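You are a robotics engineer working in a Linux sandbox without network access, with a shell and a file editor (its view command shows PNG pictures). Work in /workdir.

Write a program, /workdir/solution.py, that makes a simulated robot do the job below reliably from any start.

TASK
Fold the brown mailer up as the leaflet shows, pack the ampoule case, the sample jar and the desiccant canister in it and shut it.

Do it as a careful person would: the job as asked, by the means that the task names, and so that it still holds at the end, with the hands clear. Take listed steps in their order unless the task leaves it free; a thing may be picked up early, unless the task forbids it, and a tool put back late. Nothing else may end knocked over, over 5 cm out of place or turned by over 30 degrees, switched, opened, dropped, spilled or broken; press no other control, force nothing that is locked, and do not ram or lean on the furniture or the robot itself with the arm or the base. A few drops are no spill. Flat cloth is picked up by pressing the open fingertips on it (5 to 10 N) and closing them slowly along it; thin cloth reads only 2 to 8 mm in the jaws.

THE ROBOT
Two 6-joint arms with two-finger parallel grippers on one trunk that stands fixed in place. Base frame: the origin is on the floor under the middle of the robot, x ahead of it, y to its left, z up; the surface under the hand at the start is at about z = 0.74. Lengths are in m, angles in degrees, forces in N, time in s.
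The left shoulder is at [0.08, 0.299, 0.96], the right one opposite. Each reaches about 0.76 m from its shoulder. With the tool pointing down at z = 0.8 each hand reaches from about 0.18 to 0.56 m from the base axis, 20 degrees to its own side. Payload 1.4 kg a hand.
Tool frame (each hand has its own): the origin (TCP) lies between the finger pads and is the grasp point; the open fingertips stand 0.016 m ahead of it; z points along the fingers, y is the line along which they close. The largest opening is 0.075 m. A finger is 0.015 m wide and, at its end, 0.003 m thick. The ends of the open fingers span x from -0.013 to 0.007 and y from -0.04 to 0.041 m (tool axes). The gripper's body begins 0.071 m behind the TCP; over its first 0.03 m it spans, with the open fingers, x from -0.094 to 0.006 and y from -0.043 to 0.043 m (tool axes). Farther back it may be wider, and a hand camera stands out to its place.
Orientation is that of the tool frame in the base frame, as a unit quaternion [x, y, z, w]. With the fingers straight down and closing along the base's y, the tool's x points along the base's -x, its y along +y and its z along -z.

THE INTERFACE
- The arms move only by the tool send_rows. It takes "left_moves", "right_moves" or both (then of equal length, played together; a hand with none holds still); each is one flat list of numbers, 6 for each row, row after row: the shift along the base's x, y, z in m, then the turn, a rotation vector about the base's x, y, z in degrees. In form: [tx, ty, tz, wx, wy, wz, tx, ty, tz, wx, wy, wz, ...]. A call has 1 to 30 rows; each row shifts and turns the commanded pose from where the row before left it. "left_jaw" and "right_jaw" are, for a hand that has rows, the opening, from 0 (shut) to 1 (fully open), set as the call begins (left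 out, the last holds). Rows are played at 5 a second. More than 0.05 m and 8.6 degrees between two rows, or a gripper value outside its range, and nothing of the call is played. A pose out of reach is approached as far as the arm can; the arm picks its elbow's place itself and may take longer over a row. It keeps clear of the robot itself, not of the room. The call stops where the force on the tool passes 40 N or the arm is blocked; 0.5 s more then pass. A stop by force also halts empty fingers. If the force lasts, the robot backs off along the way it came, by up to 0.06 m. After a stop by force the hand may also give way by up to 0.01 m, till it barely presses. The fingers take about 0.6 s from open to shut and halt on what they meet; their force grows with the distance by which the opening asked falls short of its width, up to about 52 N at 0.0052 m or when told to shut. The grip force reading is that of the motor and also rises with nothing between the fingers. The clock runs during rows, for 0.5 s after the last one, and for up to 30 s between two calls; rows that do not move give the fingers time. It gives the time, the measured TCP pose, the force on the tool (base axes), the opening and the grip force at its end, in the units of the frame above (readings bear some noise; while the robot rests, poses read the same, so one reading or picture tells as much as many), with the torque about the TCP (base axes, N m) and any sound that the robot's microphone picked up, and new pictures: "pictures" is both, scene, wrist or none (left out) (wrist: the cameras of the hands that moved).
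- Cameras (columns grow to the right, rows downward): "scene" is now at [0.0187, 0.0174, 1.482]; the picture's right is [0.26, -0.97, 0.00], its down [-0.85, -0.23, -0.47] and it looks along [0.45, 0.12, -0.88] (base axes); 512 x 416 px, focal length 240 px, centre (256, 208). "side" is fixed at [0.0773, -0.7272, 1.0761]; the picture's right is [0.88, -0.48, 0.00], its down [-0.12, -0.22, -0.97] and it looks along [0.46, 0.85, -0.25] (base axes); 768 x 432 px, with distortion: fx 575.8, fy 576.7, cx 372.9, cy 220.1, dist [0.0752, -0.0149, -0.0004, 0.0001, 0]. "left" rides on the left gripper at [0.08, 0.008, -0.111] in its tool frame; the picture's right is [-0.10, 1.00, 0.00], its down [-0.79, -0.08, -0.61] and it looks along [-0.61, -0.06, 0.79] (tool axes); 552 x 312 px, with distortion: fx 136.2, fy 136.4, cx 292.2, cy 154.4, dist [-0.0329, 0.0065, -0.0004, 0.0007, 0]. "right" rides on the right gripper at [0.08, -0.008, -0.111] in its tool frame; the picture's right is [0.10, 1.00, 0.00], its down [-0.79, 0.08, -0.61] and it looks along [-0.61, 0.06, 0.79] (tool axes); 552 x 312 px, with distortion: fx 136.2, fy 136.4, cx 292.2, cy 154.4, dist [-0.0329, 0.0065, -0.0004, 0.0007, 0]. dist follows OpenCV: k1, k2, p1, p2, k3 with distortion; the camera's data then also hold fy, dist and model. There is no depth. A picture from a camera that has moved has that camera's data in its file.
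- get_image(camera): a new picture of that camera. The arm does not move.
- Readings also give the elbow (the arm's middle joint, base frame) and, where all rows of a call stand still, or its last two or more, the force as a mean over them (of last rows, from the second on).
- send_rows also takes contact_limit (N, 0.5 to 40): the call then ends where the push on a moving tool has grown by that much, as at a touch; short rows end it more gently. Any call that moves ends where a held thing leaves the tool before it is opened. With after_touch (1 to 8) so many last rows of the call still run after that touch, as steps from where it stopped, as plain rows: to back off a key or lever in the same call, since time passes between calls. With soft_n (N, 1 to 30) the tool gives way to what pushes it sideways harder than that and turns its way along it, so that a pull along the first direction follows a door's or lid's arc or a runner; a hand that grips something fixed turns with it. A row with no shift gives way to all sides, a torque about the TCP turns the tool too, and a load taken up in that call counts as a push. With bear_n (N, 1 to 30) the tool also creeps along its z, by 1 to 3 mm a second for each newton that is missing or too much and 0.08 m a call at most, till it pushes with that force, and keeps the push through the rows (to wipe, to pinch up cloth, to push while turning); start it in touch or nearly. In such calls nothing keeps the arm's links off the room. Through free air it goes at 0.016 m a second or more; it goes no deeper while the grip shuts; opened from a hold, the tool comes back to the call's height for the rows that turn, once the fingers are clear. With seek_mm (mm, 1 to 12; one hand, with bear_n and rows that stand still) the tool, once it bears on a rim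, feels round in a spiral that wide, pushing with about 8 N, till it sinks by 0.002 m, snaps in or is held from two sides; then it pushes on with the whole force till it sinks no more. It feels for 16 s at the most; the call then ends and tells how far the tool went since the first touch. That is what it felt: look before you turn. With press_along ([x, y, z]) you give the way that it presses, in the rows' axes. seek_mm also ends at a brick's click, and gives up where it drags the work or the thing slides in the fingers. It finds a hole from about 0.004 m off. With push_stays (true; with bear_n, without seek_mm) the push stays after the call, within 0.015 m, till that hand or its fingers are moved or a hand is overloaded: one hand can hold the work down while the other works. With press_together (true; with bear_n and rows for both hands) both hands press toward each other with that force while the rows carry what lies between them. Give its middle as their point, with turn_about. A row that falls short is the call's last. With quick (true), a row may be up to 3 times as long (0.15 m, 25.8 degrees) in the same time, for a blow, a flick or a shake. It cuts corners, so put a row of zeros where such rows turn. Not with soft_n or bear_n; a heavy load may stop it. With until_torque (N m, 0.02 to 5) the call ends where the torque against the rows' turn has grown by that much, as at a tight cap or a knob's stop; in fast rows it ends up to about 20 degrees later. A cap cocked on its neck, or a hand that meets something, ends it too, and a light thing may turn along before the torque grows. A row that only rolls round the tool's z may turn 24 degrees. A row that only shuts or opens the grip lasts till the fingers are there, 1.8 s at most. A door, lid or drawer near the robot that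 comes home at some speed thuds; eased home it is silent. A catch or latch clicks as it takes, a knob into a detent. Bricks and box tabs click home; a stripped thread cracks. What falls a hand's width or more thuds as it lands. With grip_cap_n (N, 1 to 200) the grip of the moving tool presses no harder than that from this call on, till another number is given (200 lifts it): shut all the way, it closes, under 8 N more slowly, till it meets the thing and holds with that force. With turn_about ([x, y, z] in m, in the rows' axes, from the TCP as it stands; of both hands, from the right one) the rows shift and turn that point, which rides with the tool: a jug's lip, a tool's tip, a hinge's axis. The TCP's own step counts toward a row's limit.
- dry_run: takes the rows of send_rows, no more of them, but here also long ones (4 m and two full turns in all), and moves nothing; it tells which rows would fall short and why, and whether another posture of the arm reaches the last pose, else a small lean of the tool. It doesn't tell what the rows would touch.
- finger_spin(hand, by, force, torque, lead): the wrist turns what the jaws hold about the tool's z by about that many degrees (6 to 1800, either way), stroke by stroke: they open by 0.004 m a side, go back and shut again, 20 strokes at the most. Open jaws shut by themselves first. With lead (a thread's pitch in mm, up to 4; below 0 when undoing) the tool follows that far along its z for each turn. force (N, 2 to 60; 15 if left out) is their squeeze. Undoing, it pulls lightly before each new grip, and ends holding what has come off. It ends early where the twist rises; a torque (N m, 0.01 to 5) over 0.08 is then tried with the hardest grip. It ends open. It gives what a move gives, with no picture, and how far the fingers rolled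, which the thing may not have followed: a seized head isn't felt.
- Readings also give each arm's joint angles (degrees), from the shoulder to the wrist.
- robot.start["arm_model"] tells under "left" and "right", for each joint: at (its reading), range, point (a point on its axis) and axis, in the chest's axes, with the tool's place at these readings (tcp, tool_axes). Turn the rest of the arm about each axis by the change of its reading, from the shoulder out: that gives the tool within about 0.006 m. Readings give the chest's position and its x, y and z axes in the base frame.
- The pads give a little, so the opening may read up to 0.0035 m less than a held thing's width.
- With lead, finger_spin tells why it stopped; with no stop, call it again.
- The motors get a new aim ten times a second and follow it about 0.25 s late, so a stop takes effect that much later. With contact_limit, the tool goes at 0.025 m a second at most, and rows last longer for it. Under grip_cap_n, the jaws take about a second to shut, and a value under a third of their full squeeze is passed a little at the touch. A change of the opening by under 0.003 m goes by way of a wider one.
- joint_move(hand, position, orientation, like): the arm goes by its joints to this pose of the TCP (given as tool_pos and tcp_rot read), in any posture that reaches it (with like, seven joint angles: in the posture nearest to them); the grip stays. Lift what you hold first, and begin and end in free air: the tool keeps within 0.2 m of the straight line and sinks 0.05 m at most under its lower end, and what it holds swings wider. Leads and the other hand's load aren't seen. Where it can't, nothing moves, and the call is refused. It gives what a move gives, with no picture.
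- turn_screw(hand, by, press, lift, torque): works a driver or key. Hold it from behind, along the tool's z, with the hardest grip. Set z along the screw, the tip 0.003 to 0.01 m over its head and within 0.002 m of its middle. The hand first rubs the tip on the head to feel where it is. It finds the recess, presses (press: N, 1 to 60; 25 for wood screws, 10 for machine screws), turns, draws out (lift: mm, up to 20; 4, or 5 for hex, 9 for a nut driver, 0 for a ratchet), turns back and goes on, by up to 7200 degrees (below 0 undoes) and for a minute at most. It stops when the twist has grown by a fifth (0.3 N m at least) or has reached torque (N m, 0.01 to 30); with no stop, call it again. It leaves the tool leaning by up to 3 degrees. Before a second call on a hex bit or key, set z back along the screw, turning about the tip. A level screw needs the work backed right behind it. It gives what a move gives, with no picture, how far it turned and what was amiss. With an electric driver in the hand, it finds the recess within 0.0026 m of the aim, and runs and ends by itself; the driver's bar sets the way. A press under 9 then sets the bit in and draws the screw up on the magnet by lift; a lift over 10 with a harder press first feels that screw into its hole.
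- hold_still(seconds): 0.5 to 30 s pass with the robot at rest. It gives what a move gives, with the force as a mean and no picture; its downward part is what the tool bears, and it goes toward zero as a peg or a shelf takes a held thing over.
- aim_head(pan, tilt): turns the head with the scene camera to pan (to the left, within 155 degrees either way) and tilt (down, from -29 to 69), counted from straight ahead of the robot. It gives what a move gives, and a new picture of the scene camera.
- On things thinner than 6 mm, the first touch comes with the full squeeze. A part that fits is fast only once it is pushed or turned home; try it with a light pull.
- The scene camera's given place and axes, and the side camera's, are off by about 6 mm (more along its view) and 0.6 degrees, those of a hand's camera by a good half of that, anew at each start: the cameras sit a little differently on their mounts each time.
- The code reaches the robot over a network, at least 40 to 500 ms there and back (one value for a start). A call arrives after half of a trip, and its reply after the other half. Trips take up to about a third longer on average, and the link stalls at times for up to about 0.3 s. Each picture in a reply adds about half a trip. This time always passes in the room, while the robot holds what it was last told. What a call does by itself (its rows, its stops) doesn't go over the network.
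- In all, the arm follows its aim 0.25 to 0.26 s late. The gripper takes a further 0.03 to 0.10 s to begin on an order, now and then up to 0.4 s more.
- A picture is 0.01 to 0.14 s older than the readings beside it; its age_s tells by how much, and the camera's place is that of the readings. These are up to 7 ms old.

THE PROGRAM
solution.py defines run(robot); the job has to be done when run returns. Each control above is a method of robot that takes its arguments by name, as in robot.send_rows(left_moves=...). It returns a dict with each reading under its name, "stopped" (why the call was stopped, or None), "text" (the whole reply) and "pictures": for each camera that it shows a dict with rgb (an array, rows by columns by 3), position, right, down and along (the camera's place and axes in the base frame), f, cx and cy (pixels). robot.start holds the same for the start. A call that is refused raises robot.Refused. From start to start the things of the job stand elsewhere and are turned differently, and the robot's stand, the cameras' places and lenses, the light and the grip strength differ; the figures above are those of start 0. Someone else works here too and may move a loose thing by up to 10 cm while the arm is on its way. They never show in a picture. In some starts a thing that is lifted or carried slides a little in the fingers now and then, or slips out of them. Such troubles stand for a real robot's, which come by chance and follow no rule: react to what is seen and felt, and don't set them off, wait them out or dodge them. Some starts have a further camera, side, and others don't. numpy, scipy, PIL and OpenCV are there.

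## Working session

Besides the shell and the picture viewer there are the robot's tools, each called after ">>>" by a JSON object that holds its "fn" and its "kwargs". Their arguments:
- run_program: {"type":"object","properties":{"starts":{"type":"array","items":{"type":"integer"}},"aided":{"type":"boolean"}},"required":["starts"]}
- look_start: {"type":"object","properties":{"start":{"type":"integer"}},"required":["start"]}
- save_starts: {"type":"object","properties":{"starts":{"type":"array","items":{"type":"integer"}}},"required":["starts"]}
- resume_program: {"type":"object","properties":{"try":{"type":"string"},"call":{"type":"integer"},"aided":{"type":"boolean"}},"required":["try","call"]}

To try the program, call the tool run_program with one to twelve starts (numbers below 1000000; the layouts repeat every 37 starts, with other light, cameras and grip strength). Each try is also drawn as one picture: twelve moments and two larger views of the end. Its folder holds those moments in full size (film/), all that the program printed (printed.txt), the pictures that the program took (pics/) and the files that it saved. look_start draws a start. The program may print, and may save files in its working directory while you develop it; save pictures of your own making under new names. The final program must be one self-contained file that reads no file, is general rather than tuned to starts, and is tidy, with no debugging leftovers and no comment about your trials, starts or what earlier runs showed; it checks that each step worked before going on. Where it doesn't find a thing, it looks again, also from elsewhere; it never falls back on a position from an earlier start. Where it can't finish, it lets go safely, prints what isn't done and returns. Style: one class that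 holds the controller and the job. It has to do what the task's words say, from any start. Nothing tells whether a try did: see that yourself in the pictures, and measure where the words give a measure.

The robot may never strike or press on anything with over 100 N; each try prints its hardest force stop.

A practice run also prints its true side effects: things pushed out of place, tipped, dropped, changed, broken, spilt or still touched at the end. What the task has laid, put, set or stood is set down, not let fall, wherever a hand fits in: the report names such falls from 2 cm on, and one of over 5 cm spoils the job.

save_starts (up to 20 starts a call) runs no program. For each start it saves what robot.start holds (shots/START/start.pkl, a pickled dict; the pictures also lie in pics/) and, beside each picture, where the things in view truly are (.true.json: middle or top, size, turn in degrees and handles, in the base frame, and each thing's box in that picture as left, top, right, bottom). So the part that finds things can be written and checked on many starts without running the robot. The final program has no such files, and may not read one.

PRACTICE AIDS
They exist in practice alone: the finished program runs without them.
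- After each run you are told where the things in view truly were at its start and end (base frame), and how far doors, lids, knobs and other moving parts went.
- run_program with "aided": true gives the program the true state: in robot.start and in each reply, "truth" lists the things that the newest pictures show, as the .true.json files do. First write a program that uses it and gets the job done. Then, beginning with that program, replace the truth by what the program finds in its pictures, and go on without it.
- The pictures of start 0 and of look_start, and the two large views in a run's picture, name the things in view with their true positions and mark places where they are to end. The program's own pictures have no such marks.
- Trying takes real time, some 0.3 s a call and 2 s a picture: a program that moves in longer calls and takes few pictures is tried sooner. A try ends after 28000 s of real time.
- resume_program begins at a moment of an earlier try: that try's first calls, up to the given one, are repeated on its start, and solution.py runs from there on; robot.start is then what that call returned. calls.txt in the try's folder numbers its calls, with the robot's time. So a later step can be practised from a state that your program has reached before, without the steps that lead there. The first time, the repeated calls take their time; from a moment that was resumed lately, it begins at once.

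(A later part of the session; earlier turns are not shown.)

```bash
cd /workdir; wc -l p?.py; cat p6.py
```

```text
  306 p0.py
  285 p1.py
  110 p2.py
   79 p3.py
  256 p4.py
  260 p5.py
  548 p6.py
 1844 total
    # ------------------------------------------------------------ the front and back walls
    # For these the mailer lies across: the right hand works from the lid's side, the left from the front wall's.

    def lift_end(self):
        """Lift the lid's end by friction on its edge, so far that it stays up and a finger fits under it."""
        hinge, radius, upright = hinge_at((LINE, 115.2, 0), (0, 1, 0)), 155.8, leaning(0)

        def edge(out, up, inward=0, down=0):
            return apply(hinge, (radius + out, up, 0)), upright, (0, -inward, -down)

        for _ in range(5):
            self.go('right', [edge(7, 14), edge(6, 4), edge(6, 0, 0, 1.5), edge(2, 0, 0, 1.5), edge(-1, 0, 2, 2),
                              edge(-1, 0, 9, 2)], 10, jaw=0, braced=True)
            self.go('right', [edge(-1, 1, 9)] + [around(hinge, a, radius - 1, upright, 0, min(a / 14, 1.2), 9)
                                                 for a in (6, 15, 28, 40, 50)], braced=True)
            x, y, _ = self.where('right', hinge)
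            angle, reached = atand(y, x), np.hypot(x, y)
            if abs(reached - radius) < 12:
                down = ((1, reached, 4.5), (0.7, radius - 1, 4.5), (0.4, radius - 1, 3), (0.3, radius + 2, 0))
                self.go('right', [around(hinge, angle * t, r, upright, grip=grip) for t, r, grip in down] + [edge(12, 25)],
                        braced=True)
                return
            self.go('right', [around(hinge, angle, radius + 13, upright), edge(12, 30)], braced=True)
        raise RuntimeError('the fingers slip off the end of the lid')

    def under_lid(self, holding_spot, holding_lean, force):
        """Hold the mailer down at a spot, and bring a finger under the lid's end."""
        flat = apply(self.frame('tuck'), (0, 268, 0))[2] < 16
        self.fly({'left': self.at(*on_line(holding_spot, 75, holding_lean))[0],
                  'right': self.at(*on_line(285, 50, 0 if flat else 55))[0]}, 90, jaw=0)
        self.press('left', (LINE, holding_spot, CARD), leaning(holding_lean), force)
        if flat:
            self.lift_end()
        self.go('right', [on_line(v, z, 55) for v, z in ((283, 15), (272, 7), (250, 8))], 15)

    def crease_front(self):
        """Break the front crease by swinging all else up about it."""
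        self.under_lid(-72, -25, 20)
        hinge = hinge_at((LINE, -54, 1.5), (0, 1, 0))
        up = ((6, 301), (15, 294), (25, 284), (35, 277), (45, 273), (55, 270), (66, 268), (75, 268))
        down = ((55, 272), (40, 280), (26, 292), (16, 305), (10, 340))
        self.go('right', [around(hinge, a, r, leaning(55), 4, 0.7) for a, r in up])
        self.go('right', [around(hinge, a, r, leaning(55), 4) for a, r in down], 45)
        self.release(['left'])
        self.expect({'front': 16, 'lid': 14})

    def overfold(self, hand, wall, angle, v, matrix):
        """Fold a wall in until its ears give way, so that it springs back no farther than upright."""
        self.bend(hand, wall, angle, 130, (LINE, v), matrix)
        spot = (LINE, v + 2 * np.sign(v))
        self.go(hand, [self.behind(wall, 140, spot, matrix, 10)], 15, braced=True)
        for force in (22, 24, 26, 28) if wall == 'front' else (26, 27, 28, 29):
            self.go(hand, [self.behind(wall, 147, spot, matrix, force)], 15, braced=True)
            self.wait(8)
            if self.felt(hand, wall, 147) > 158:
                break
        self.wait(5)
        spot = (LINE, 100 * np.sign(v))
        self.go(hand, [self.behind(wall, a, spot, matrix, max(a - 85, 0) / 12) for a in (130, 110, 90, 72)], braced=True)
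        self.expect({wall: 92, f'left {wall} ear': -44, f'right {wall} ear': -44})

    def fold_front(self):
        self.fly({'right': self.at(*on_line(50, 70, 45))[0], 'left': self.at(*on_line(-130, 40, -52))[0]}, 90, jaw=0)
        self.press('right', (LINE, 16, CARD), leaning(45), 18)
        self.go('left', [on_line(-122, 14, -52), on_line(-112, 6, -52),
                         around(hinge_at((LINE, -54, 1.5), (0, -1, 0)), 18, 46, leaning(-52), 4)], 15)
        self.overfold('left', 'front', 15, -103, leaning(-52))
        self.go('left', [on_line(-85, 80, -52)])
        self.release(['right'])

    def fold_back(self):
        """Crease the lid, so that a finger gets in under it; lift the back wall by it, and then fold that from behind."""
        if self.crease('back') < 28:
            self.under_lid(-22, -3, 15)
            lid, back = (hinge_at((LINE, v, 1.5), (0, 1, 0)) for v in (112, 54))
            self.go('right', [around(lid, a, 140, leaning(55), 4, 1) for a in (10, 25, 45, 65, 85, 100)], 40)
            self.go('right', [around(lid, a, 134, leaning(55), 4) for a in (80, 60, 42, 26)] + [on_line(200, 25, 55)])
            self.go('right', [on_line(168, 18, 55)] + [around(back, a, 106, leaning(55), 0, 2) for a in (22, 35, 50, 62, 72)]
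                    + [around(back, a, 106, leaning(55)) for a in (55, 38, 22)], 25, braced=True)
        else:
            self.fly({'left': self.at(*on_line(-22, 75, -3))[0], 'right': self.at(*on_line(285, 50, 55))[0]}, 90, jaw=0)
            self.press('left', (LINE, -22, CARD), leaning(-3), 15)
            self.go('right', [on_line(200, 25, 55)])
        self.go('right', [on_line(v, z, 55) for v, z in ((145, 15), (110, 13), (100, 17))])
        self.overfold('right', 'back', 25, 106, leaning(55))
        self.go('right', [on_line(v, z, 55) for v, z in ((110, 25), (250, 30), (290, 60))])
        self.release(['left'], 80)
        self.expect({'lid': -46})

    def expect(self, creases):
        for name, angle in creases.items():
            self.assume(name, angle, 4)

    def look(self, *guesses):
        self.stand_by()
        self.inspect(*guesses)

    def raise_walls(self):
        def look_at(wall, flat, others):
            ears = [f'{hand} {wall} ear' for hand in HANDS]
            self.look({wall: (45, 105), **dict.fromkeys(ears, (-60, 5)), **others},
                      {wall: (0, 45), **dict.fromkeys(ears, (-5, 5)), **others, **flat})

        self.until('the front wall', lambda: self.crease('front') > 82,
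                   lambda: self.fold_front() if self.crease('front') > 9 else self.crease_front(),
                   lambda: look_at('front', {}, {'lid': (-5, 45), 'back': (-5, 20)}), 6)
        self.until('the back wall', lambda: self.crease('back') > 82, self.fold_back,
                   lambda: look_at('back', {'lid': (-5, 45)}, {'lid': (-70, 45), 'tuck': (-15, 20), 'front': (70, 100)}))

    def carry(self):
        """Hold the mailer by its front wall and take it toward where it lies straight, as far as one grasp allows."""
        box, end, options = self.box(), on_table(self.straight), []
        path = [blend(box, end, t) for t in np.linspace(0, 1, 11)]
        for hand in HANDS:
            for u, heading, pitch in [(u, h, p) for p in (0, 25) for u in (35, -35, 62, -62) for h in (0, 180)]:
                grasp = pose(apply(self.frame('front'), (u, -90, 1.5)),
                             rot((90 - self.crease('front'), 0, 0)) @ attitude(heading, pitch))
                good = [self.reaches(hand, frame @ grasp) and self.reaches(hand, frame @ grasp @ pose((0, 0, -50)), 20)
                        for frame in path]
                options.append(((good + [False]).index(False), SIDE[hand] * box[1, 1] < 0.5, -len(options), hand, grasp))
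        count, _, _, hand, grasp = max(options)
        if count < 2:
            raise RuntimeError('the front wall is out of reach')
        self.park([OTHER[hand]])
        self.hop(hand, *way(grasp @ pose((0, 0, -45)))[:2], 90, jaw=30)
        self.go(hand, [way(grasp)], 15)
        self.pinch([hand])
        held = inv(self.tip(hand)) @ box
        self.move({hand: [(frame @ grasp, FREE) for frame in path[1:count]]}, 20)
        self.assume_at(self.tip(hand) @ held)
        self.grip([hand], 30)
        self.release([hand], 45)

    def pinch(self, hands):
        """Shut the jaws on one thickness of card."""
        self.grip(hands, 0)
        if not all(1 < self.gap(hand) < 5 for hand in hands):
            raise RuntimeError('the fingers did not meet the card')

    def is_at(self, goal, shift, turn):
        return norm(self.x[BOX][:2] - goal[:2]) < shift and abs(wrap(self.x[BOX][2] - goal[2])) < turn

    def straighten(self, shift=12, turn=4):
        """Carry the mailer to where it lies straight, unless it is that near already."""
        self.until('turning the mailer', lambda: self.is_at(self.straight, shift, turn), self.carry, self.look, 4)

    # ------------------------------------------------------------ the ears and the sides
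    # From here on the lid points away from the robot, and each hand works on its own side, where u has the sign s.

    def hold_floor(self, hand, v=0, force=15):
        """Hold the floor down for the other hand; moving toward the front wall, the fingers stand it upright."""
        u, matrix = -42 * SIDE[hand], attitude(90, 22, -15 * SIDE[hand])
        self.hop(hand, (u, 0, 70), matrix, 100, jaw=0)
        self.go(hand, [((u, v / 6, 14), matrix), ((u, v, 13), matrix)], 20)
        self.go(hand, [((u, v, 6), matrix), ((u, v, 6), matrix, (0, 0, -force))], 10)

    def leave_floor(self, hand):
        tip = inv(self.box()) @ self.aim[hand][0]
        middle = pose((tip[0, 3], -4, 20), tip[:3, :3])
        self.go(hand, [way(tip), way(shifted(tip, (0, 0, 8))), way(middle), way(shifted(middle, (0, 0, 75)))])

    def fold_ear(self, hand, wall):
        """Push an ear right round against its wall, so that it springs back to about square."""
        s, name = -SIDE[hand], f'{hand} {wall} ear'
        angle, spot = self.crease(name), (123 * s, 79 if wall == 'back' else -79)
        if wall == 'front':
            matrix = attitude(90 + 20 * s, 25, 6 * s)
            start = self.behind(name, min(angle, 0) - 25, spot, matrix)[0]
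            self.hop(hand, start + (0, -10, 60), matrix, 80, jaw=0)
            self.go(hand, [(start, matrix)], 20)
            angle = self.bend(hand, name, min(angle, 0), 20, spot, matrix, 33)
            matrix = attitude(90 + 35 * s, 25, 30 * s)
        else:
            angle, matrix = 0, attitude(90, 25, 52 * s)
            self.hop(hand, (175 * s, 0, 60), matrix, 60, jaw=0)
            self.go(hand, [((165 * s, 112, 45), matrix)])
            self.go(hand, [((140 * s, 112, 24), matrix), ((116 * s, 112, 18), matrix), ((118 * s, 85, 20), matrix, (0, -1, 0)),
                           self.behind(name, 0, spot, matrix, 1.5)], 20)
        angle = self.bend(hand, name, angle, 165, spot, matrix, 40)
        self.wait(5)
        back = [self.behind(name, a, spot, matrix, max(a - 90, 0) / 35) for a in (130, 105, 80, 65)]
        self.go(hand, back, 15)
        self.go(hand, [(back[-1][0] + (40 * s, 0, 20), matrix)], 25)
        self.expect({name: 0.58 * angle})

    def open_ears(self, hand):
        return [wall for wall in WALLS if self.crease(f'{hand} {wall} ear') < 76]

    def fold_ears(self, hand):
        self.hold_floor(OTHER[hand], -29, 17)
        for wall in self.open_ears(hand):
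            self.fold_ear(hand, wall)
        self.leave_floor(OTHER[hand])

    def ear_grasp(self, hand, wall, angle):
        """The grasp that holds an ear square to its wall, and the wall at that angle."""
        s, t, name = -SIDE[hand], 1 if wall == 'back' else -1, f'{hand} {wall} ear'
        point = apply(self.frame(name, {wall: angle, name: 90}), (s * (118 + 2 * t), 82 * t, 1.5))
        return pose(point, rot((t * (angle - 90), 0, 0)) @ attitude(90, 28 if wall == 'back' else 15))

    def square_ear(self, hand, wall):
        """Take hold of an ear, and by it set its wall upright."""
        grasp = self.ear_grasp(hand, wall, self.crease(wall))
        self.hop(hand, grasp[:3, 3] + (0, 0, 48), grasp[:3, :3], 78, jaw=34)
        self.go(hand, [way(grasp)], 15)
        self.pinch([hand])
        self.go(hand, [way(self.ear_grasp(hand, wall, 93), (0, 0, -2))], 10, rest=3)
        self.go(hand, [way(self.ear_grasp(hand, wall, 90))], 10)
        self.expect({wall: 90, f'{hand} {wall} ear': 90})

    def leave_ear(self, hand):
        self.grip([hand], 24)
        self.release([hand], 50)

    def crease_side(self, hand):
        """Square a side's ears, then break its crease by tipping the mailer over it."""
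        s = -SIDE[hand]
        self.hold_floor(OTHER[hand])
        self.square_ear(hand, 'front')
        self.leave_ear(hand)
        self.square_ear(hand, 'back')
        self.leave_floor(OTHER[hand])
        if self.crease(hand + ' outer') < 14:
            self.park([OTHER[hand]])
            for wall_angle, tilts, rest in ((93, (14, 28, 42, 55), 8), (90, (42, 28, 14, 0), 0)):
                grasp = self.ear_grasp(hand, 'back', wall_angle)
                self.go(hand, [way(about(np.array([93.3 * s, 0, 1.5]), (0, s * a, 0)) @ grasp, (0, 0, -1.5)) for a in tilts],
                        20, rest=rest)
            self.expect({hand + ' outer': 26})
        self.leave_ear(hand)

    def straddle(self, hand, outer, rim, inner, lean, gap=None, reach=40, push=2.8, hug=0):
        """A waypoint with the upper fingertip on the inner wall, and the gap that lays the lower one on the outer."""
        s, angles = -SIDE[hand], {hand + ' outer': outer, hand + ' rim': rim, hand + ' inner': inner}
        inside, outside = self.frame(hand + ' inner', angles), self.frame(hand + ' outer', angles)
        upper, line = apply(inside, (s * (158 + reach), 0, 0)), np.array([-s * cosd(lean), 0, sind(lean)])
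        gap = gap or apply(inv(outside), upper)[2] / (line @ outside[:3, 2])
        return (upper - line * gap / 2, attitude(90, 15, s * lean), push * inside[:3, 2] + hug * outside[:3, 2]), gap

    def roll_side(self, hand):
        """Raise a side, roll its inner wall over the ears and lock the tabs."""
        s, angle = -SIDE[hand], self.crease(hand + ' outer')
        hinge, matrix = hinge_at((93.3 * s, 0, 1.5), (s, 0, 0)), attitude(90, 15, 35 * s)
        self.hold_floor(OTHER[hand])
        if self.crease(hand + ' rim') + self.crease(hand + ' inner') < 40:
            start = around(hinge, min(angle, 40) - 12, 112, matrix, 4)
            self.hop(hand, start[0] + (24 * s, 0, 25), matrix, 85, jaw=0)
            rising = ((min(angle, 40), 108), (45, 104), (65, 101), (80, 98), (88, 96))
            self.go(hand, [(start[0] + (24 * s, 0, 0), matrix), start]
                    + [around(hinge, a, r, matrix, 4, 1.3) for a, r in rising], 25, braced=True)
            for gap in (19, 38, 56):
                self.go(hand, [self.straddle(hand, 88, 4, 2, 38, gap + 6 * (gap < 50), 32, 1.5)[0]], 15, jaw=gap, braced=True)
            stages = ((20, 42, 36, 0), (35, 42, 39, 0), (50, 42, 42, 0), (66, 34, 43, 1), (82, 24, 44, 2))
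            self.go(hand, [self.straddle(hand, 90, rim, 12, lean, 56.5, reach, hug=hug)[0] for rim, lean, reach, hug in stages],
                    15, braced=True)
        else:
            matrix, half = attitude(90, 15, 42 * s), 37.5 * np.array([-s * cosd(42), 0, sind(42)])
            lower = [around(hinge, a, r, matrix, push=push) for a, r, push in
                     ((angle - 14, 80, 0), (angle - 6, 60, 0), ((angle + 90) / 2, 46, 2), (90, 34, 3))]
            self.hop(hand, lower[0][0] + half + (10 * s, 0, 25), matrix, 110, jaw=75)
            self.go(hand, [(point + half, matrix, force) for point, _, force in lower], 15, braced=True)
            self.go(hand, [self.straddle(hand, 90, 82, 12, 24, 56, 44, hug=2)[0]], 10, jaw=56, braced=True)
        for inner, lean in ((28, 15), (48, 8)):
            waypoint, gap = self.straddle(hand, 90, 96, inner, lean, reach=47, push=3, hug=2)
            self.go(hand, [waypoint], 10, jaw=gap, braced=True)
            self.wait(5)
        self.squeeze_side(hand)
        self.release([hand], 70)
        self.leave_floor(OTHER[hand])

    def squeeze_side(self, hand):
        """Squeeze the double wall and draw it down, so that its tabs find their slots."""
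        s = -SIDE[hand]

        def astride(gap, z, outward=0, down=0):
            return (s * (94.8 - gap / 2), 0, z), attitude(90, 12), (s * outward, 0, -down)

        height = 11
        self.go(hand, [astride(36, 14, -2, 2), astride(26, height, 0, 1)], 8, jaw=36, braced=True)
        for _ in range(2):
            miss = 11 - self.where(hand)[2]
            if abs(miss) > 2.5:
                height += miss
                self.go(hand, [astride(26, height, 0, 1)], 8, braced=True)
        for force in (26, 36):
            self.grip([hand], 0, 7, grip_cap_n=force)
            if self.gap(hand) < 10.5:
                break
        self.grip([hand], 0, 4, grip_cap_n=11)
        self.go(hand, [astride(10, 10), astride(10, 4, 3, 10), astride(10, 4, 3, 21)], 8, rest=4)
        self.go(hand, [astride(10, self.where(hand)[2])], 8)
        self.grip([hand], 30, grip_cap_n=200)
        self.expect({hand + ' outer': 90, hand + ' rim': 86, hand + ' inner': 94})
        self.expect({f'{hand} {wall} ear': 90 for wall in WALLS})

    def lock_side(self, hand):
        """Roll a side over unless it stays so already, and press on its rim; both tabs have to be heard to click."""
        s, clicks = -SIDE[hand], self.clicks
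        if not (self.locked or self.walls_upright()):
            return self.crease_side(OTHER[hand])
        if self.crease(hand + ' outer') < 80 or hand in self.pressed:
            self.roll_side(hand)
        if self.clicks - clicks < 2:
            matrix = attitude(90 + 45 * s, 12)
            self.hop(hand, (90 * s, 0, 88), matrix, 88, jaw=0)
            self.press(hand, (90 * s, 0, 61.5), matrix, 22)
            self.release([hand])
        self.pressed.add(hand)
        if self.clicks - clicks >= 2:
            self.locked.add(hand)

    def walls_upright(self):
        return min(map(self.crease, WALLS)) > 84

    def look_at_side(self, hand):
        outer, rim, inner = (f'{hand} {part}' for part in ('outer', 'rim', 'inner'))
        walls = {} if self.locked else dict.fromkeys(WALLS, (60, 91))
        self.look({outer: (85, 90), rim: (84, 88), inner: (92, 96), **walls},
                  {outer: (25, 80), rim: (40, 60), inner: (20, 90), **walls},
                  {outer: (15, 60), rim: (0, 30), inner: (0, 10), **walls})
        if self.crease(outer) < 80:
            self.locked.discard(hand)
        elif hand in self.locked:
            self.expect({rim: 85, inner: 95})

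    def close_sides(self):
        def look_at_ears(hand):
            self.look({**{f'{hand} {wall} ear': (-60, 100) for wall in WALLS}, **dict.fromkeys(WALLS, (55, 93)), 'lid': (-70, -20)})

        for hand in HANDS[::-1]:
            self.until(f'the {hand} ears', lambda: not self.open_ears(hand), lambda: self.fold_ears(hand),
                       lambda: look_at_ears(hand))
        for hand in HANDS[::-1]:
            self.straighten(20, 8)
            self.until(f'the {hand} side', lambda: self.crease(hand + ' outer') > 14, lambda: self.crease_side(hand),
                       lambda: self.look({hand + ' outer': (0, 40), **dict.fromkeys(WALLS, (55, 91))}))
        for hand in HANDS[::-1]:
            self.straighten(20, 8)
            self.until(f'locking the {hand} side', lambda: hand in self.locked, lambda: self.lock_side(hand),
                       lambda: self.look_at_side(hand), 4)

    # ------------------------------------------------------------ the lid

    def wing_grasp(self, hand, angle, out=22):
        s, name = -SIDE[hand], hand + ' wing'
        return self.frame(name, {name: angle}) @ pose((s * (82 + out), 176.2, 1.5), np.array([[0, 0, -s], [-1, 0, 0], [0, s, 0]]))

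    def crease_wings(self):
        """Take both wings and turn each in beyond square, while the other hand steadies the lid."""
        inward = self.frame('lid')[:3, 2]

        def beside(hand, out):
            return self.wing_grasp(hand, 0, out)[:3, 3] - 3 * inward, self.wing_grasp(hand, 24)[:3, :3]

        self.fly({h: self.at(*beside(h, 72))[0] for h in HANDS}, 130, jaw=44)
        self.both(lambda h: [beside(h, 24)], 15)
        self.both(lambda h: [way(self.wing_grasp(h, 24))], 4, jaw=0)
        self.pinch(HANDS)
        for right, left in (((24, 110), (24, 50)), ((110, 50), (50, 110)), ((50, 55), (110, 55))):
            self.both(lambda h: [way(self.wing_grasp(h, a)) for a in np.linspace(*(left if h == 'left' else right), 5)[1:]],
                      rest=8 * (max(right[1], left[1]) > 90))
        self.grip(HANDS, 30, 2)
        self.both(lambda h: [way(self.wing_grasp(h, 55, 65))])
        self.expect({h + ' wing': 55 for h in HANDS})

    def pinch_wing(self, hand):
        """Squeeze a wing flat against the lid, so that it springs back to about square."""
        s, name, slant = -SIDE[hand], hand + ' wing', self.wing_grasp(hand, 20)[:3, :3]

        def astride(angle, gap, push=0, away=0, radius=30):
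            point = apply(self.frame(name, {name: angle}), (s * (82 + radius), 176, 0)) - s * slant[:, 1] * gap / 2
            return point + (s * away, 0, 0), slant @ rot((0, -10, 0)), (-s * push, 0, 0)

        angle = min(self.crease(name), 90)
        self.hold_rim(OTHER[hand])
        self.hop(hand, *astride(angle, 48, away=45)[:2], 100, jaw=48)
        self.go(hand, [astride(angle, 48, away=8)], 12)
        offset = self.follow(hand, [astride(a, 48, push) for a, push in ((angle + 12, 2), (100, 3.2), (122, 3.5))])
        for angle, gap, push in ((140, 36, 4), (155, 24, 3)):
            self.follow(hand, [astride(angle, gap, push)], offset, jaw=gap)
        self.grip([hand], 0, 15, grip_cap_n=15)
        if 3 < self.gap(hand) < 20:
            self.pinched.add(hand)
        self.go(hand, [astride(110, 75, radius=62)], 8, jaw=75, grip_cap_n=200, rest=2)
        self.go(hand, [astride(110, 75, away=75, radius=62)], 20)
        self.release([OTHER[hand]])
        self.expect({name: 98})

    def fold_wings(self):
        def look():
            self.look({'left wing': (0, 104), 'right wing': (0, 104), 'lid': (-70, -15)})
            self.straighten(24, 8)

        self.straighten(24, 8)
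        self.until('creasing the wings', lambda: min(self.crease(h + ' wing') for h in HANDS) > 35, self.crease_wings, look)
        for hand in HANDS:
            self.until(f'the {hand} wing', lambda: hand in self.pinched and self.crease(hand + ' wing') > 82,
                       lambda: self.pinch_wing(hand), look, 4)

    def hold_rim(self, hand):
        """Hold the mailer down by the side of that hand, unless the hand does so already."""
        if not self.aim[hand][1].any():
            u, matrix = -90 * SIDE[hand], attitude(90, 10, -24 * SIDE[hand])
            self.hop(hand, (u, -10, 90), matrix, 110, jaw=0)
            self.press(hand, (u, -10, 61.5), matrix, 27)

    def lower_lid(self):
        """Push the lid shut once, its tuck still straight, so that it stays leaning over the mailer."""
        def behind(angle, push=0):
            return self.behind('tuck', angle, (58, 238), attitude(90, 20, np.interp(angle, (-10, 70), (75, 35))), push, 'lid')

        self.hold_rim('left')
        angle = self.crease('lid')
        point, matrix, _ = behind(angle - 8)
        self.hop('right', point + (45, 0, 0), matrix, 130, jaw=0)
        self.go('right', [(point, matrix)], 20)
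        self.go('right', [behind(a, np.interp(a, (angle, 40, 88), (0.5, 1.5, 2))) for a in np.linspace(angle, 88, 8)], 18,
                braced=True, rest=10)
        self.go('right', [behind(70, 0.5), behind(50), behind(30), (behind(30)[0] + (50, 0, 10), behind(30)[1])], 20)
        self.expect({'lid': 50})

    def fold_tuck(self):
        """Take the tuck and fold it down, raising the lid as it goes."""
        def grasp(lid, tuck, out=28):
            return way(self.frame('tuck', {'lid': lid, 'tuck': tuck})
                       @ pose((28, 216.8 + out, 1.5), rot((0, 0, -38)) @ np.array([[1, 0, 0], [0, 0, -1], [0, 1, 0]])))

        self.hold_rim('left')
        start = np.array([self.crease('lid'), min(self.crease('tuck'), 78 - self.crease('lid'))])
        self.hop('right', *grasp(*start, 75)[:2], 170, jaw=50 + (self.crease('tuck') - start[1]).clip(0, 25))
        self.go('right', [grasp(*start)], 15)
        self.pinch(['right'])
        self.go('right', [grasp(*angles) for angles in np.linspace(start, (-20, 104), 8)[1:]], 15, braced=True)
        self.creased = True
        self.wait(12)
        self.go('right', [grasp(*angles) for angles in np.linspace((-20, 104), (14, 60), 5)[1:]], 15, braced=True)
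        self.pinch(['right'])
        self.grip(['right'], 50, 2)
        self.go('right', [grasp(16, 60, 75)])
        self.expect({'back': 83, 'lid': 16, 'tuck': 58})

    def tuck_in(self):
        """Push the tuck against the wings, lead its end in behind the front wall and press the lid shut."""
        def on_tuck(lid, tuck, lean, gap, torques=(0, 0), off=0):
            flap, cover = (self.frame(name, {'lid': lid, 'tuck': tuck}) for name in ('tuck', 'lid'))
            point, roll = apply(flap, (8, 254.8, -off)), rot((lean, 0, 0))
            levers = np.cross((1, 0, 0), point - apply(cover, [(8, 112.2, 1.5), (8, 216.8, 1.5)]))
            return point + roll[:, 1] * gap / 2, roll @ attitude(180, 32), np.linalg.pinv(levers) @ torques

        def on_lid(lid, lean, gap, push):
            cover, roll = self.frame('lid', {'lid': lid}), rot((lean, 0, 0))
            return apply(cover, (8, 181.8, 0)) - roll[:, 1] * gap / 2, roll @ attitude(180, 32), push * cover[:3, 2]

        def check_grip():
            if not 27 < self.gap('right') < 54:
                raise RuntimeError('the fingers do not hold the tuck against the wings')

        self.hop('right', *on_tuck(16, 58, 42, 58, off=18)[:2], 190, jaw=58)
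        self.go('right', [on_tuck(16, 58, 42, 58), on_tuck(32, 60, 42, 58, (50, 30))], 8)
        folding = ((47, 63, 40, 90), (50, 80, 33, 150), (51, 98, 24, 190), (51, 112, 14, 220))
        offset = self.follow('right', [on_tuck(lid, tuck, lean, 58, (100, torque)) for lid, tuck, lean, torque in folding])
        self.follow('right', [on_tuck(52, 113, 13, 46, (100, 220))], offset, jaw=46)
        self.grip(['right'], 0, 7, grip_cap_n=8)
        check_grip()
        gap = self.gap('right')
        self.follow('right', [on_tuck(lid, 115, lid - 40, gap, (120, 120)) for lid in (60, 68, 75)], offset)
        check_grip()
        gap += 6
        self.go('right', [on_lid(73, 28, gap, 3)], 8, jaw=gap, grip_cap_n=200, braced=True)
        self.go('right', [on_lid(76, 16, gap, 3.5), on_lid(81, 6, gap, 4)], 8, braced=True)
        self.go('right', [on_lid(87, -3, gap, 5), on_lid(87, -3, gap, 9)], 6, braced=True)
        self.leave_lid()

    def press_lid(self):
        """Press home a lid whose tuck is behind the front wall."""
        def on_lid(lid, push):
            cover = self.frame('lid', {'lid': lid})
            return apply(cover, (8, 190, -4)), attitude(180, 32), push * cover[:3, 2]

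        self.hold_rim('left')
        self.hop('right', *on_lid(self.crease('lid') - 15, 0)[:2], 140, jaw=0)
        self.go('right', [on_lid(self.crease('lid'), 0), on_lid(87, 5), on_lid(87, 10)], 6, braced=True)
        self.leave_lid()

    def leave_lid(self):
        self.wait(12)
        self.release(['right'], 70)
        self.release(['left'])
        self.expect({'back': 86, 'lid': 95, 'tuck': 82})

    def look_at_lid(self, *guesses):
        """Look at the mailer, with the left hand going on holding it if it does."""
        self.stand_by([hand for hand in HANDS if not self.aim[hand][1].any()], 190)
        self.inspect(*guesses)

    def shut_lid(self):
        def tucked():
            return self.crease('lid') > 68 and self.crease('tuck') > 70

        def step():
            if tucked():
                self.press_lid()
            elif self.crease('lid') + self.crease('tuck') < 28:
                self.lower_lid()
            else:
                self.fold_tuck()
                self.tuck_in()

        def check():
            if self.creased:
                self.look_at_lid({'lid': (5, 75), 'tuck': (35, 70)}, {'lid': (70, 97), 'tuck': (80, 100)})
            else:
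                self.look_at_lid({'lid': (-70, 70), 'tuck': (-10, 20)})

        self.until('shutting the lid', lambda: tucked() and self.crease('lid') + self.crease('back') > 174, step, check, 8)

    # ------------------------------------------------------------ the job

    def stages(self):
        return [('finding the things', self.survey),
                ('clearing the bench', self.clear_bench),
                ('laying out the blank', self.lay_out),
                ('raising the front and back walls', self.raise_walls),
                ('turning the mailer', self.straighten),
                ('folding in the ears and locking the sides', self.close_sides),
                ('packing the things', self.pack),
                ('folding the wings', self.fold_wings),
                ('shutting the lid', self.shut_lid)]

    def work(self):
        stages = self.stages()
        try:
            while stages:
                stages[0][1]()
                stages.pop(0)
            print('The mailer is folded, packed and shut.')
        except (RuntimeError, self.robot.Refused) as trouble:
            print(f'Gave up: {trouble}. Not done: {", ".join(name for name, _ in stages)}.')
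        try:
            if stages:
                self.let_go()
            self.park(HANDS)
        except (RuntimeError, self.robot.Refused) as trouble:
            print(f'The hands could not be taken clear: {trouble}.')


def run(robot):
    Packer(robot).work()
```

```bash
cd /workdir; cat p4.py; cat exp.py; cat dev.py
```

```text
    # ------------------------------------------------------------ moving

    def restart(self, hand):
        """Take the hand's present place as the one it was sent to."""
        self.sent[hand] = self.read(hand)
        self.angles[hand], self.slack[hand] = inverse(hand, self.sent[hand])[0], np.zeros(6)
        self.aim[hand] = (self.tip(hand), FREE)

    def at(self, point, matrix, force=FREE):
        """A waypoint given in the mailer's frame: fingertips there, pushing with that force."""
        box = self.box()
        return box @ pose(point, matrix), box[:3, :3] @ force

    def command(self, hand, tip, force):
        """The pose to send so that the soft, sticky joints bring the fingertips there and push with that force."""
        angles = self.motor_angles(hand, tip)[0]
        levers = self.levers(hand, angles)
        give = (1 + FLEX) * levers @ force / STIFFNESS
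        angles = angles + give / max(norm(np.radians(give) @ levers) / MOST_GIVE, 1)
        self.slack[hand] = np.clip(self.slack[hand] + 3 * (angles - self.angles[hand]), -FRICTION, FRICTION)
        self.angles[hand] = angles
        return forward(hand, np.clip(angles + self.slack[hand], LOWEST + 1, HIGHEST - 1))[0]

    def route(self, hand, waypoints, step):
        """The waypoints with enough others between them for one row each."""
        path, (a, pull) = [], self.aim[hand]
        for b, push in waypoints:
            count = int(max(norm(b[:3, 3] - a[:3, 3]) / step, norm(rotvec(b @ inv(a))) / 6.5, norm(push - pull) / 5) + 0.99)
            path += [(blend(a, b, t), pull + t * (push - pull)) for t in np.linspace(0, 1, max(count, 1) + 1)[1:]]
            a, pull = b, push
        return path

    def plan_rows(self, routes, rest, braced):
        """The rows for these routes, each with the number of its waypoint; a braced hand pushes against the other."""
        rows = []
        for i in range(max(map(len, routes.values())) + rest):
            goals = {}
            for hand, route in routes.items():
                self.aim[hand] = route[min(i, len(route) - 1)]
                goals[hand] = self.command(hand, *self.aim[hand])
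                if braced:
                    tip, press = self.aim[OTHER[hand]]
                    goals[OTHER[hand]] = self.command(OTHER[hand], tip, press - self.aim[hand][1] * (0.5, 0.5, 0))
            steps = {h: np.r_[(goal - self.sent[h])[:3, 3] / 1000, rotvec(goal @ inv(self.sent[h]))]
                     for h, goal in goals.items()}
            parts = 1 + int(max(max(norm(s[:3]) / 0.049, norm(s[3:]) / 8.5) for s in steps.values()))
            rows += parts * [(i, {h: s / parts for h, s in steps.items()})]
            self.sent.update(goals)
        return rows

    def send(self, rows, jaws, **options):
        """Play some rows; gives why they were stopped, or None."""
        self.jaw.update(jaws)
        options.update({h + '_moves': [float(v) for row in rows for v in row[h]] for h in rows[0]})
        options.update({h + '_jaw': float(np.clip(gap / 75, 0, 1)) for h, gap in jaws.items()})
        self.now = self.robot.send_rows(**options)
        self.clicks += (self.now.get('heard') or '').count('click')
        if self.now['stopped']:
            self.adrift.update(HANDS)
            for hand in HANDS:
                self.restart(hand)
        for hand, shift, turn in re.findall(r'(left|right) hand out of reach.*?short by ([\d.]+) m and ([\d.]+)', self.now['text']):
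            self.adrift.add(hand)
            if float(shift) > 0.012 or float(turn) > 5:
                self.restart(hand)
                raise RuntimeError(f'the {hand} hand fell short of its aim')
        return self.now['stopped']

    def move(self, paths, step=35, jaws=(), rest=0, braced=False, pictures='none', again=2, **options):
        """Take one or both hands through their waypoints; a stop that leaves the work undisturbed is got over."""
        routes = {hand: self.route(hand, waypoints, step) for hand, waypoints in paths.items()}
        rows = self.plan_rows(routes, rest, braced)
        holding = {h: [aim] for h, aim in self.aim.items() if h not in paths and aim[1].any()}
        for first in range(0, len(rows), 30):
            reason = self.send([row for _, row in rows[first:first + 30]], dict(jaws),
                               pictures=pictures if first + 30 >= len(rows) else 'none', **options)
            if not reason:
                continue
            row = re.search(r'row (\d+)', reason)
            done = rows[min(first + int(row[1]) - 1, len(rows) - 1)][0] if row else 0
            remainder = {h: route[min(done, len(route) - 1):] for h, route in routes.items()}
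            behind = max(norm((aims[0][0] - self.tip(h))[:3, 3]) for h, aims in {**remainder, **holding}.items())
            if not (again and row) or behind > 15 + step or 'blocked' in reason:
                raise RuntimeError(reason)
            if holding:
                self.move(holding, again=0)
            return self.move(remainder, step, jaws, rest, braced, pictures, again - 1, **options)

    def go(self, hand, waypoints, step=35, jaw=None, **options):
        """Take one hand through waypoints that are given in the mailer's frame."""
        self.move({hand: [self.at(*w) for w in waypoints]}, step, {} if jaw is None else {hand: jaw}, **options)

    def both(self, waypoints, step=20, jaw=None, **options):
        """Take both hands through waypoints; these come from a function of the hand."""
        self.move({h: [self.at(*w) for w in waypoints(h)] for h in HANDS}, step,
                  {} if jaw is None else dict.fromkeys(HANDS, jaw), **options)

    def follow(self, hand, waypoints, offset=FREE, **options):
        """Push from waypoint to waypoint, each shifted by what the fingertips lacked before; gives the last shift."""
        for point, matrix, force in waypoints:
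            self.go(hand, [(point + offset, matrix, force)], 8, braced=True, **options)
            lack = point - self.where(hand)
            if norm(lack) > 22:
                raise RuntimeError(f'the {hand} hand has strayed from its way')
            offset = np.clip(offset + 0.6 * lack, -15, 15)
        return offset

    def grip(self, hands, gap, rows=3, **options):
        """Work the jaws with the arms at rest."""
        reason = self.send([dict.fromkeys(hands, np.zeros(6))] * rows, dict.fromkeys(hands, gap), **options)
        if reason:
            raise RuntimeError(reason)

    def wait(self, seconds):
        self.now = self.robot.hold_still(seconds=seconds)

    def reaches(self, hand, tip, spare=12):
        """Whether the arm can take that pose and keep clear of its own plate."""
        angles, reach = self.motor_angles(hand, tip)
        if reach < spare or (angles < LOWEST + 5).any() or (angles > HIGHEST - 5).any():
            return False
        spheres = arm_spheres(hand, angles, 40)[:-6]
        return (norm((abs(spheres[:, :3] - PLATE_MIDDLE) - PLATE_HALF).clip(0), axis=1) - spheres[:, 3]).min() > 12

    def crossing(self, hand, start, end):
        """Poses from one to another, the wrist turning as its joints can."""
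        a, b = self.motor_angles(hand, start)[0], self.motor_angles(hand, end)[0]
        count = int(max(abs(b - a).max() / 25, norm((end - start)[:3, 3]) / 40)) + 2
        return [start] + [pose(blend(start, end, t)[:3, 3], self.tool(hand, a + t * (b - a), self.x)[:3, :3])
                          for t in np.linspace(0, 1, count)[1:-1]] + [end]

    def flight(self, hand, tip, lowest):
        """Waypoints up, over and down, as high as it takes to keep clear of the card."""
        here, card = self.aim[hand][0], self.card()
        for height in TABLE + np.arange(lowest, 240, 25):
            path = self.crossing(hand, *(shifted(f, (0, 0, max(height - f[2, 3], 0))) for f in (here, tip)))
            room = [apart(self.spheres(hand, frame, self.jaw[hand]), card) if len(card) else np.inf for frame in path]
            if min(room) >= min(15, room[0] - 3, room[-1] - 3):
                break
        rises, sinks = int(height > here[2, 3] + 1), int(height > tip[2, 3] + 1)
        return [(frame, FREE) for frame in path[:1] * 2 * rises + path[1:-1] + path[-1:] * 2 * sinks + [tip]]

    def fly(self, tips, height, jaw=None, **options):
        """Take hands to poses in the base frame, crossing at that height at least."""
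        self.move({h: self.flight(h, tip, height) for h, tip in tips.items()}, 42,
                  {} if jaw is None else dict.fromkeys(tips, jaw), **options)

    def hop(self, hand, point, matrix, height, jaw=None, **options):
        self.fly({hand: self.at(point, matrix)[0]}, height, jaw, **options)

    def press(self, hand, spot, matrix, force):
        """Come down on a spot with shut fingers, and keep pushing."""
        point = np.add(spot, (0, 0, 3 * abs(matrix[2, 1]) + 7 * abs(matrix[2, 0])))
        self.go(hand, [(point + (0, 0, z), matrix) for z in (25, 7, 0)] + [(point, matrix, (0, 0, -force))], 25, jaw=0)

    def release(self, hands, distance=30):
        """Stop pushing, and draw back: upright hands straight up, leaning ones along their fingers."""
        paths = {}
        for hand in hands:
            tip = self.aim[hand][0]
            back = np.array([0, 0, 1]) if tip[2, 2] < -0.8 else -tip[:3, 2]
            paths[hand] = [(tip, FREE), (shifted(tip, distance * back), FREE)]
        self.move(paths)

    def let_go(self):
        """After a setback: take the load off, open what grips and draw the low hands back."""
        self.move({h: [(self.tip(h), FREE)] for h in HANDS})
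        for hand in HANDS:
            gripping = self.gap(hand) > self.jaw[hand] + 1
            self.grip([hand], self.gap(hand) + 16 * gripping, grip_cap_n=200)
        low = [hand for hand in HANDS if self.tip(hand)[2, 3] < TABLE + 190]
        if low:
            self.release(low, 45)

    def settle(self, hands):
        """In free air, make sure of the commands of hands that were stopped or fell short."""
        for hand in self.adrift.intersection(hands):
            self.restart(hand)
            self.now = self.robot.joint_move(hand=hand, position=self.now[hand + '_tool_pos'],
                                             orientation=self.now[hand + '_tcp_rot'], like=self.now[hand + '_joint angles'])
            self.adrift.remove(hand)

    def park(self, hands, **options):
        """Take hands out of the way, and out of the head camera's view."""
        self.fly({h: pose((330, 292 * SIDE[h], TABLE + 320), attitude(0, 28)) for h in hands}, 190, **options)
        self.settle(hands)

    def stand_by(self, hands=HANDS, height=130):
        """Take hands beside the mailer, where their cameras see it."""
        box = self.box()
        x, y = np.clip(box[:2, 3], (350, -40), (450, 130))
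        self.fly({h: pose((x, y + SIDE[h] * (170 + 120 * max(SIDE[h] * box[1, 1], 0)), TABLE + height),
                          attitude(-60 * SIDE[h], 10)) for h in hands}, 110, pictures='both')
        self.settle(hands)

    @staticmethod
    def attempt(what, *steps):
        """Whether these steps go through without a setback."""
        try:
            for step in steps:
                step()
        except RuntimeError as setback:
            print(f'Setback with {what}: {setback}')
            return False
        return True

    def until(self, what, done, step, check, tries=3):
        """Repeat a step until a check shows that it has worked."""
        for _ in range(tries):
            if done():
                return
            if not any(self.attempt(what, first, check) for first in (step, self.let_go, lambda: self.park(HANDS))):
                raise RuntimeError(f'lost track of {what}')
        if not done():
            raise RuntimeError(f'could not manage {what}')

    # ------------------------------------------------------------ feeling and bending panels

    def frame(self, name, changes=()):
        """A panel's frame in the mailer's, with some creases at other angles than now."""
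        changes = dict(changes)
        return panel_frames(np.eye(4), [changes.get(n, self.crease(n)) for n in INDEX])[NAMES.index(name)]

    @staticmethod
    def standoff(name, spot, matrix):
        """How far behind a spot of a panel the tips of shut fingers are when the fingers touch it."""
        outline = SHUT @ matrix.T
        over = panel_at(outline + (*spot[:2], 0)) == NAMES.index(name)
        over[:4] = True
        return outline[over, 2].max()

    def behind(self, name, angle, spot, matrix, push=0, crease=None):
        """A waypoint with the shut fingers at a spot of a panel's outside, when its crease, or another, is at that angle."""
        frame = self.frame(name, {crease or name: angle})
        return apply(frame, (*spot, -self.standoff(name, spot, frame[:3, :3].T @ matrix))), matrix, push * frame[:3, 2]

    def felt(self, hand, name, angle):
        """The angle, near the given one, at which a panel lies against the fingers."""
        for _ in range(4):
            tip = inv(self.box() @ self.frame(name, {name: angle})) @ self.tip(hand)
            angle += atand(tip[2, 3] + self.standoff(name, tip[:2, 3], tip[:3, :3]), radius_of(name, tip[:2, 3]))
        return angle

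    def bend(self, hand, name, angle, goal, spot, matrix, stride=25):
        """Push a panel round its crease in strides, each with the force that the last one showed to be needed."""
        needed, extra = SPRING * LENGTH[name] / radius_of(name, spot), 0
        for _ in range(int((goal - angle) / stride) + 5):
            aim = min(angle + stride, goal + 2)
            self.go(hand, [self.behind(name, a, spot, matrix, needed + extra) for a in np.linspace(angle, aim, 4)[1:]],
                    15, braced=True)
            angle = self.felt(hand, name, aim)
            extra = np.clip(self.effort(hand) @ self.frame(name, {name: angle})[:3, 2] - needed, -1.5, 12)
            if angle > goal - 3:
                break
        return angle

from dev import *
class Exp(Dev):
    only=None
class Back(Dev):
    only=[3]
class Lid(Dev):
    def work(s):
        s.pinched=set(); s.creased=False; s.look(); s.straight=s.x[BOX].copy(); s.fold_wings(); s.shut_lid()
RESUME=[('runs/066_start32/st58.pkl',Back),('runs/066_start0/st289.pkl',Lid)]
import os,sys,pickle,time,traceback,re,numpy as np,cv2
from job import *
import job
np.set_printoptions(precision=1,suppress=True,linewidth=220)
TN={'front wall':'front','back wall':'back','lid':'lid','tuck flap':'tuck'}
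for h in HANDS: TN.update({h+' front ear':h+' front ear',h+' back ear':h+' back ear',h+' lid wing':h+' wing',h+' outer wall':h+' outer',h+' wall top':h+' rim',h+' inner wall':h+' inner'})
I=lambda v:','.join('%d'%round(a) for a in v)
def short(n): w=n.split(); return n if len(w)==1 else w[0][0].upper()+(''.join(a[0] for a in w[1:]) if len(w)>2 else w[1][:3])
def truth_of(T):
    A={};B=None;C={}
    for t in T:
        if t['name']=='brown mailer': B=np.array([t['centre'][0]*1e3,t['centre'][1]*1e3,t['yaw'],t['tilt']])
        elif t['name'] in THINGS: C[t['name']]=np.r_[np.array(t['centre'])*1e3-(0,0,740),t['yaw'],t['tilt']]
        elif 'now' in t and t['name'][13:] in TN: A[TN[t['name'][13:]]]=t['now']
    for t in T:
        w=t['name'].split()[-2:]
        if w[-1]=='ear' and w[0] not in A and B is not None:
            a=np.array(t['axis'])*np.sign(t['axis'][2]+1e-9)
            if a[2]>.03: A[w[0]]=atand(a[2],(a@rot((0,0,B[2])))[1]*(1 if w[0]=='back' else -1))
    return B,A,C
def overlay(P,pic,k=2,x=None):
    im=cv2.resize(np.ascontiguousarray(pic['rgb'][...,::-1]),None,fx=k,fy=k,interpolation=cv2.INTER_CUBIC)
    for p in P.card_edges(pic,P.x if x is None else x)[0]: cv2.circle(im,tuple(np.round((p+0.5)*k-0.5).astype(int).tolist()),1,(255,0,255),-1)
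    return im
SKIP=('go','follow','attempt','both','hop','fly','move','<lambda>','press','release','bend','park','stand_by','look','grip','pinch','send','wait','<listcomp>','<genexpr>','shoot','until')
def caller():
    f=sys._getframe(2); via=''
    while f.f_code.co_name in SKIP:
        if f.f_code.co_name in('press','release','bend','park','stand_by','fly','pinch'): via=f.f_code.co_name
        f=f.f_back
    return f.f_code.co_name+('/'+via if via else '')
class Tap:
    def __init__(s,r,n=0): s.r=r; s.start=r.start; s.log=[]; s.n=n; s.Refused=getattr(r,'Refused',Exception); s.truth=r.start.get('truth',[])
    def __getattr__(s,name):
        def f(**k):
            r=getattr(s.r,name)(**k); s.n+=name!='dry_run'; s.log.append((s.n,name,k,{a:b for a,b in r.items() if a!='pictures'}))
            if r.get('truth'): s.truth=r['truth']
            return r
        return f
class Stop(Exception): pass
class Dev(Packer):
    only=None; stop=None
    def __init__(s,robot,state=None):
        if state: s.robot=Tap(robot); s.now=robot.start
        else: super().__init__(Tap(robot)); s.true={}; s.shown={}
        s.f=open('out.txt','w'); s.data=[]; s.cpu=time.process_time()
        if state:
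            d=pickle.load(open(state,'rb')); s.robot.n=d.pop('n'); last=d.pop('last'); s.pressed=set(); s.__dict__.update(d); s.shown={}
            for h in HANDS:
                new=s.read(h); s.now=last; old=s.read(h); s.now=robot.start
                if norm((new-old)[:3,3])>2:
                    dq=inverse(h,new)[0]-inverse(h,old)[0]; s.sent[h]=forward(h,inverse(h,s.sent[h])[0]+dq)[0]; s.angles[h]=s.angles[h]+dq; s.aim[h]=(s.tip(h),s.aim[h][1]); s.say('RESYNC',h,I((new-old)[:3,3]))
        job.print=s.shout
    def shout(s,*a): s.say('!!',*a); print(*a)
    def state(s): return dict({k:v for k,v in s.__dict__.items() if k not in('robot','now','f','data','cpu')},n=s.robot.n,last={k:v for k,v in s.now.items() if k!='pictures'})
    def save(s): pickle.dump(s.state(),open('st%d.pkl'%s.robot.n,'wb'))
    def say(s,*a): print(*a,file=s.f,flush=True)
    def tr(s):
        B,A,C=truth_of(s.robot.truth); s.true.update(A)
        A={short(k):'%.0f'%(round(v)+0) for k,v in sorted(A.items())}
        if B is not None: A['M']='%d,%d,%d/%d'%tuple(B)
        for k,v in C.items(): A[k.split()[1][:3]]='%d,%d,%d,%d/%d'%tuple(v)
        out=' '.join(k+'='+v for k,v in A.items() if s.shown.get(k,'0')!=v); s.shown.update(A); return out
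    def send(s,rows,jaws,**o):
        why=super().send(rows,jaws,**o)
        if why: s.say(s.robot.n,'STOP',caller(),why[:170])
        for l in s.now['text'].split('\n'):
            if any(w in l for w in('heard','short by','meet')): s.say(s.robot.n,'  ',l[:150])
        return why
    def move(s,paths,*a,**o):
        w=caller(); B=inv(s.box())
        try: super().move(paths,*a,**o)
        finally:
            free=w.split('/')[-1] in('park','stand_by','fly','release'); t=s.tr()
            e={h:(B@s.tip(h)-B@paths[h][-1][0])[:3,3] for h in paths}
            if not free or t or max(map(norm,e.values()))>8:
                s.say(s.robot.n,w,*['%s %s e%s F%s%s'%(h[0].upper(),I((B@s.tip(h))[:3,3]),I(e[h]),I(s.effort(h)),' g%.0f'%s.gap(h) if s.gap(h)>.5 else '') for h in paths],t)
    def grip(s,hands,gap,*a,**o):
        w=caller()
        try: super().grip(hands,gap,*a,**o)
        finally: s.say(s.robot.n,w,'grip',*['%.1f'%s.gap(h) for h in hands],s.tr())
    def keep(s,kind,pics,**k):
        B,A,C=truth_of(s.robot.truth); s.true.update(A)
        s.data.append(dict(kind=kind,n=s.robot.n,pics=[{a:b for a,b in p.items() if a not in('tone','brown','light')} for p in pics],x=s.x.copy(),cov=s.cov.copy(),mount=s.mount,B=B,true=dict(s.true),fresh=set(A),C=C,things=dict(s.things),now={a:b for a,b in s.now.items() if a!='pictures'},**k))
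    def inspect(s,*guesses,cameras=CAMERAS,spread=4):
        doubts=list(dict.fromkeys(k for g in guesses for k in g))
        s.keep('inspect',[s.shoot(c) for c in cameras],doubts=doubts,guesses=guesses,spread=spread); s.fits=[]; t=time.process_time()
        try: super().inspect(*guesses,cameras=cameras,spread=spread)
        finally:
            B,A,C=truth_of(s.robot.truth)
            s.say(s.robot.n,'SEE',I(s.x[BOX]),'' if B is None else 'err '+I(np.r_[s.x[BOX][:2]-B[:2],wrap(s.x[BOX][2]-B[2])]),*['%s=%.0f%s'%(short(k),s.crease(k),'(%.0f)'%A[k] if k in A else '') for k in doubts],*s.fits,'%.1fs'%(time.process_time()-t),s.tr()); s.fits=None
    def fit_card(s,p):
        s.last_fit=(0,0,0)
        if s.__dict__.get('fits') is None: s.keep('fit',[p])
        ok=super().fit_card(p); t=p['name'][0]+':%d/%d/%d'%s.last_fit+'!'*(not ok)
        if s.__dict__.get('fits') is None: s.say(s.robot.n,'fit',t,I(s.x[BOX]))
        else: s.fits.append(t)
        return ok
    def search(s,*a,**k): super().search(*a,**k); s.say(s.robot.n,'SEARCH',I(s.x[BOX]))
    def spot(s,*a): r=super().spot(*a); s.scores.append('%s%.2f'%(a[0]['name'][0],r[0])); return r
    def find(s,name,pictures,near=None,to_beat=LIKELY):
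        s.keep('find',pictures,name=name,near=near); s.scores=[]; r=super().find(name,pictures,near,to_beat); ok=r>to_beat; C=truth_of(s.robot.truth)[2]
        s.say(s.robot.n,'find',name.split()[1],*s.scores,*([I(s.things[name])] if ok else ['NOT']),*(['err',I(np.r_[s.things[name][:2]-C[name][:2],(s.things[name][2]-C[name][3]+90)%180-90 if 'case' in name else []])] if ok and name in C else [])); return r
    def settle(s,hands):
        a=s.adrift&set(hands); super().settle(hands)
        if a: s.say(s.robot.n,'settle',*[h[0]+' '+I((s.read(h)-s.sent[h])[:3,3]) for h in a],s.now['stopped'] or '')
    def choose_places(s): super().choose_places(); s.say('PLACES',s.across,s.straight)
    def until(s,what,done,step,check,tries=3):
        def go():
            s.save(); s.say('--',what,'call',s.robot.n,'t=%.0f cpu=%.0f'%(s.now['time'],time.process_time()-s.cpu))
            if s.stop and s.stop in what: raise Stop
            step()
        super().until(what,done,go,check,tries)
    def stages(s):
        def wrapped(i,f):
            def g(): s.save(); s.say('== stage',i,'call',s.robot.n,'t=%.0f'%s.now['time']); f()
            return g
        return [(n,wrapped(i,f)) for i,(n,f) in enumerate(super().stages()) if s.only is None or i in s.only]
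    def done(s):
        s.save(); s.say('END call',s.robot.n,'t=%.0f cpu=%.0f'%(s.now['time'],time.process_time()-s.cpu),s.tr()); s.f.close()
        pickle.dump(s.robot.log,open('log.pkl','wb')); pickle.dump(s.data,open('data.pkl','wb'))
def revive(d,cls=Packer):
    """a Packer in the state of a kept record, and its pictures"""
    P=cls.__new__(cls); P.x=d['x'].copy(); P.cov=d['cov'].copy(); P.mount=d['mount']; P.things=dict(d['things']); P.now=dict(d['now'],pictures={p['name']:p for p in d['pics']})
    P.tip=lambda h:P.tool(h,inverse(h,P.read(h))[0],P.x)@TIP
    return P,[P.shoot(p['name']) for p in d['pics']]
```

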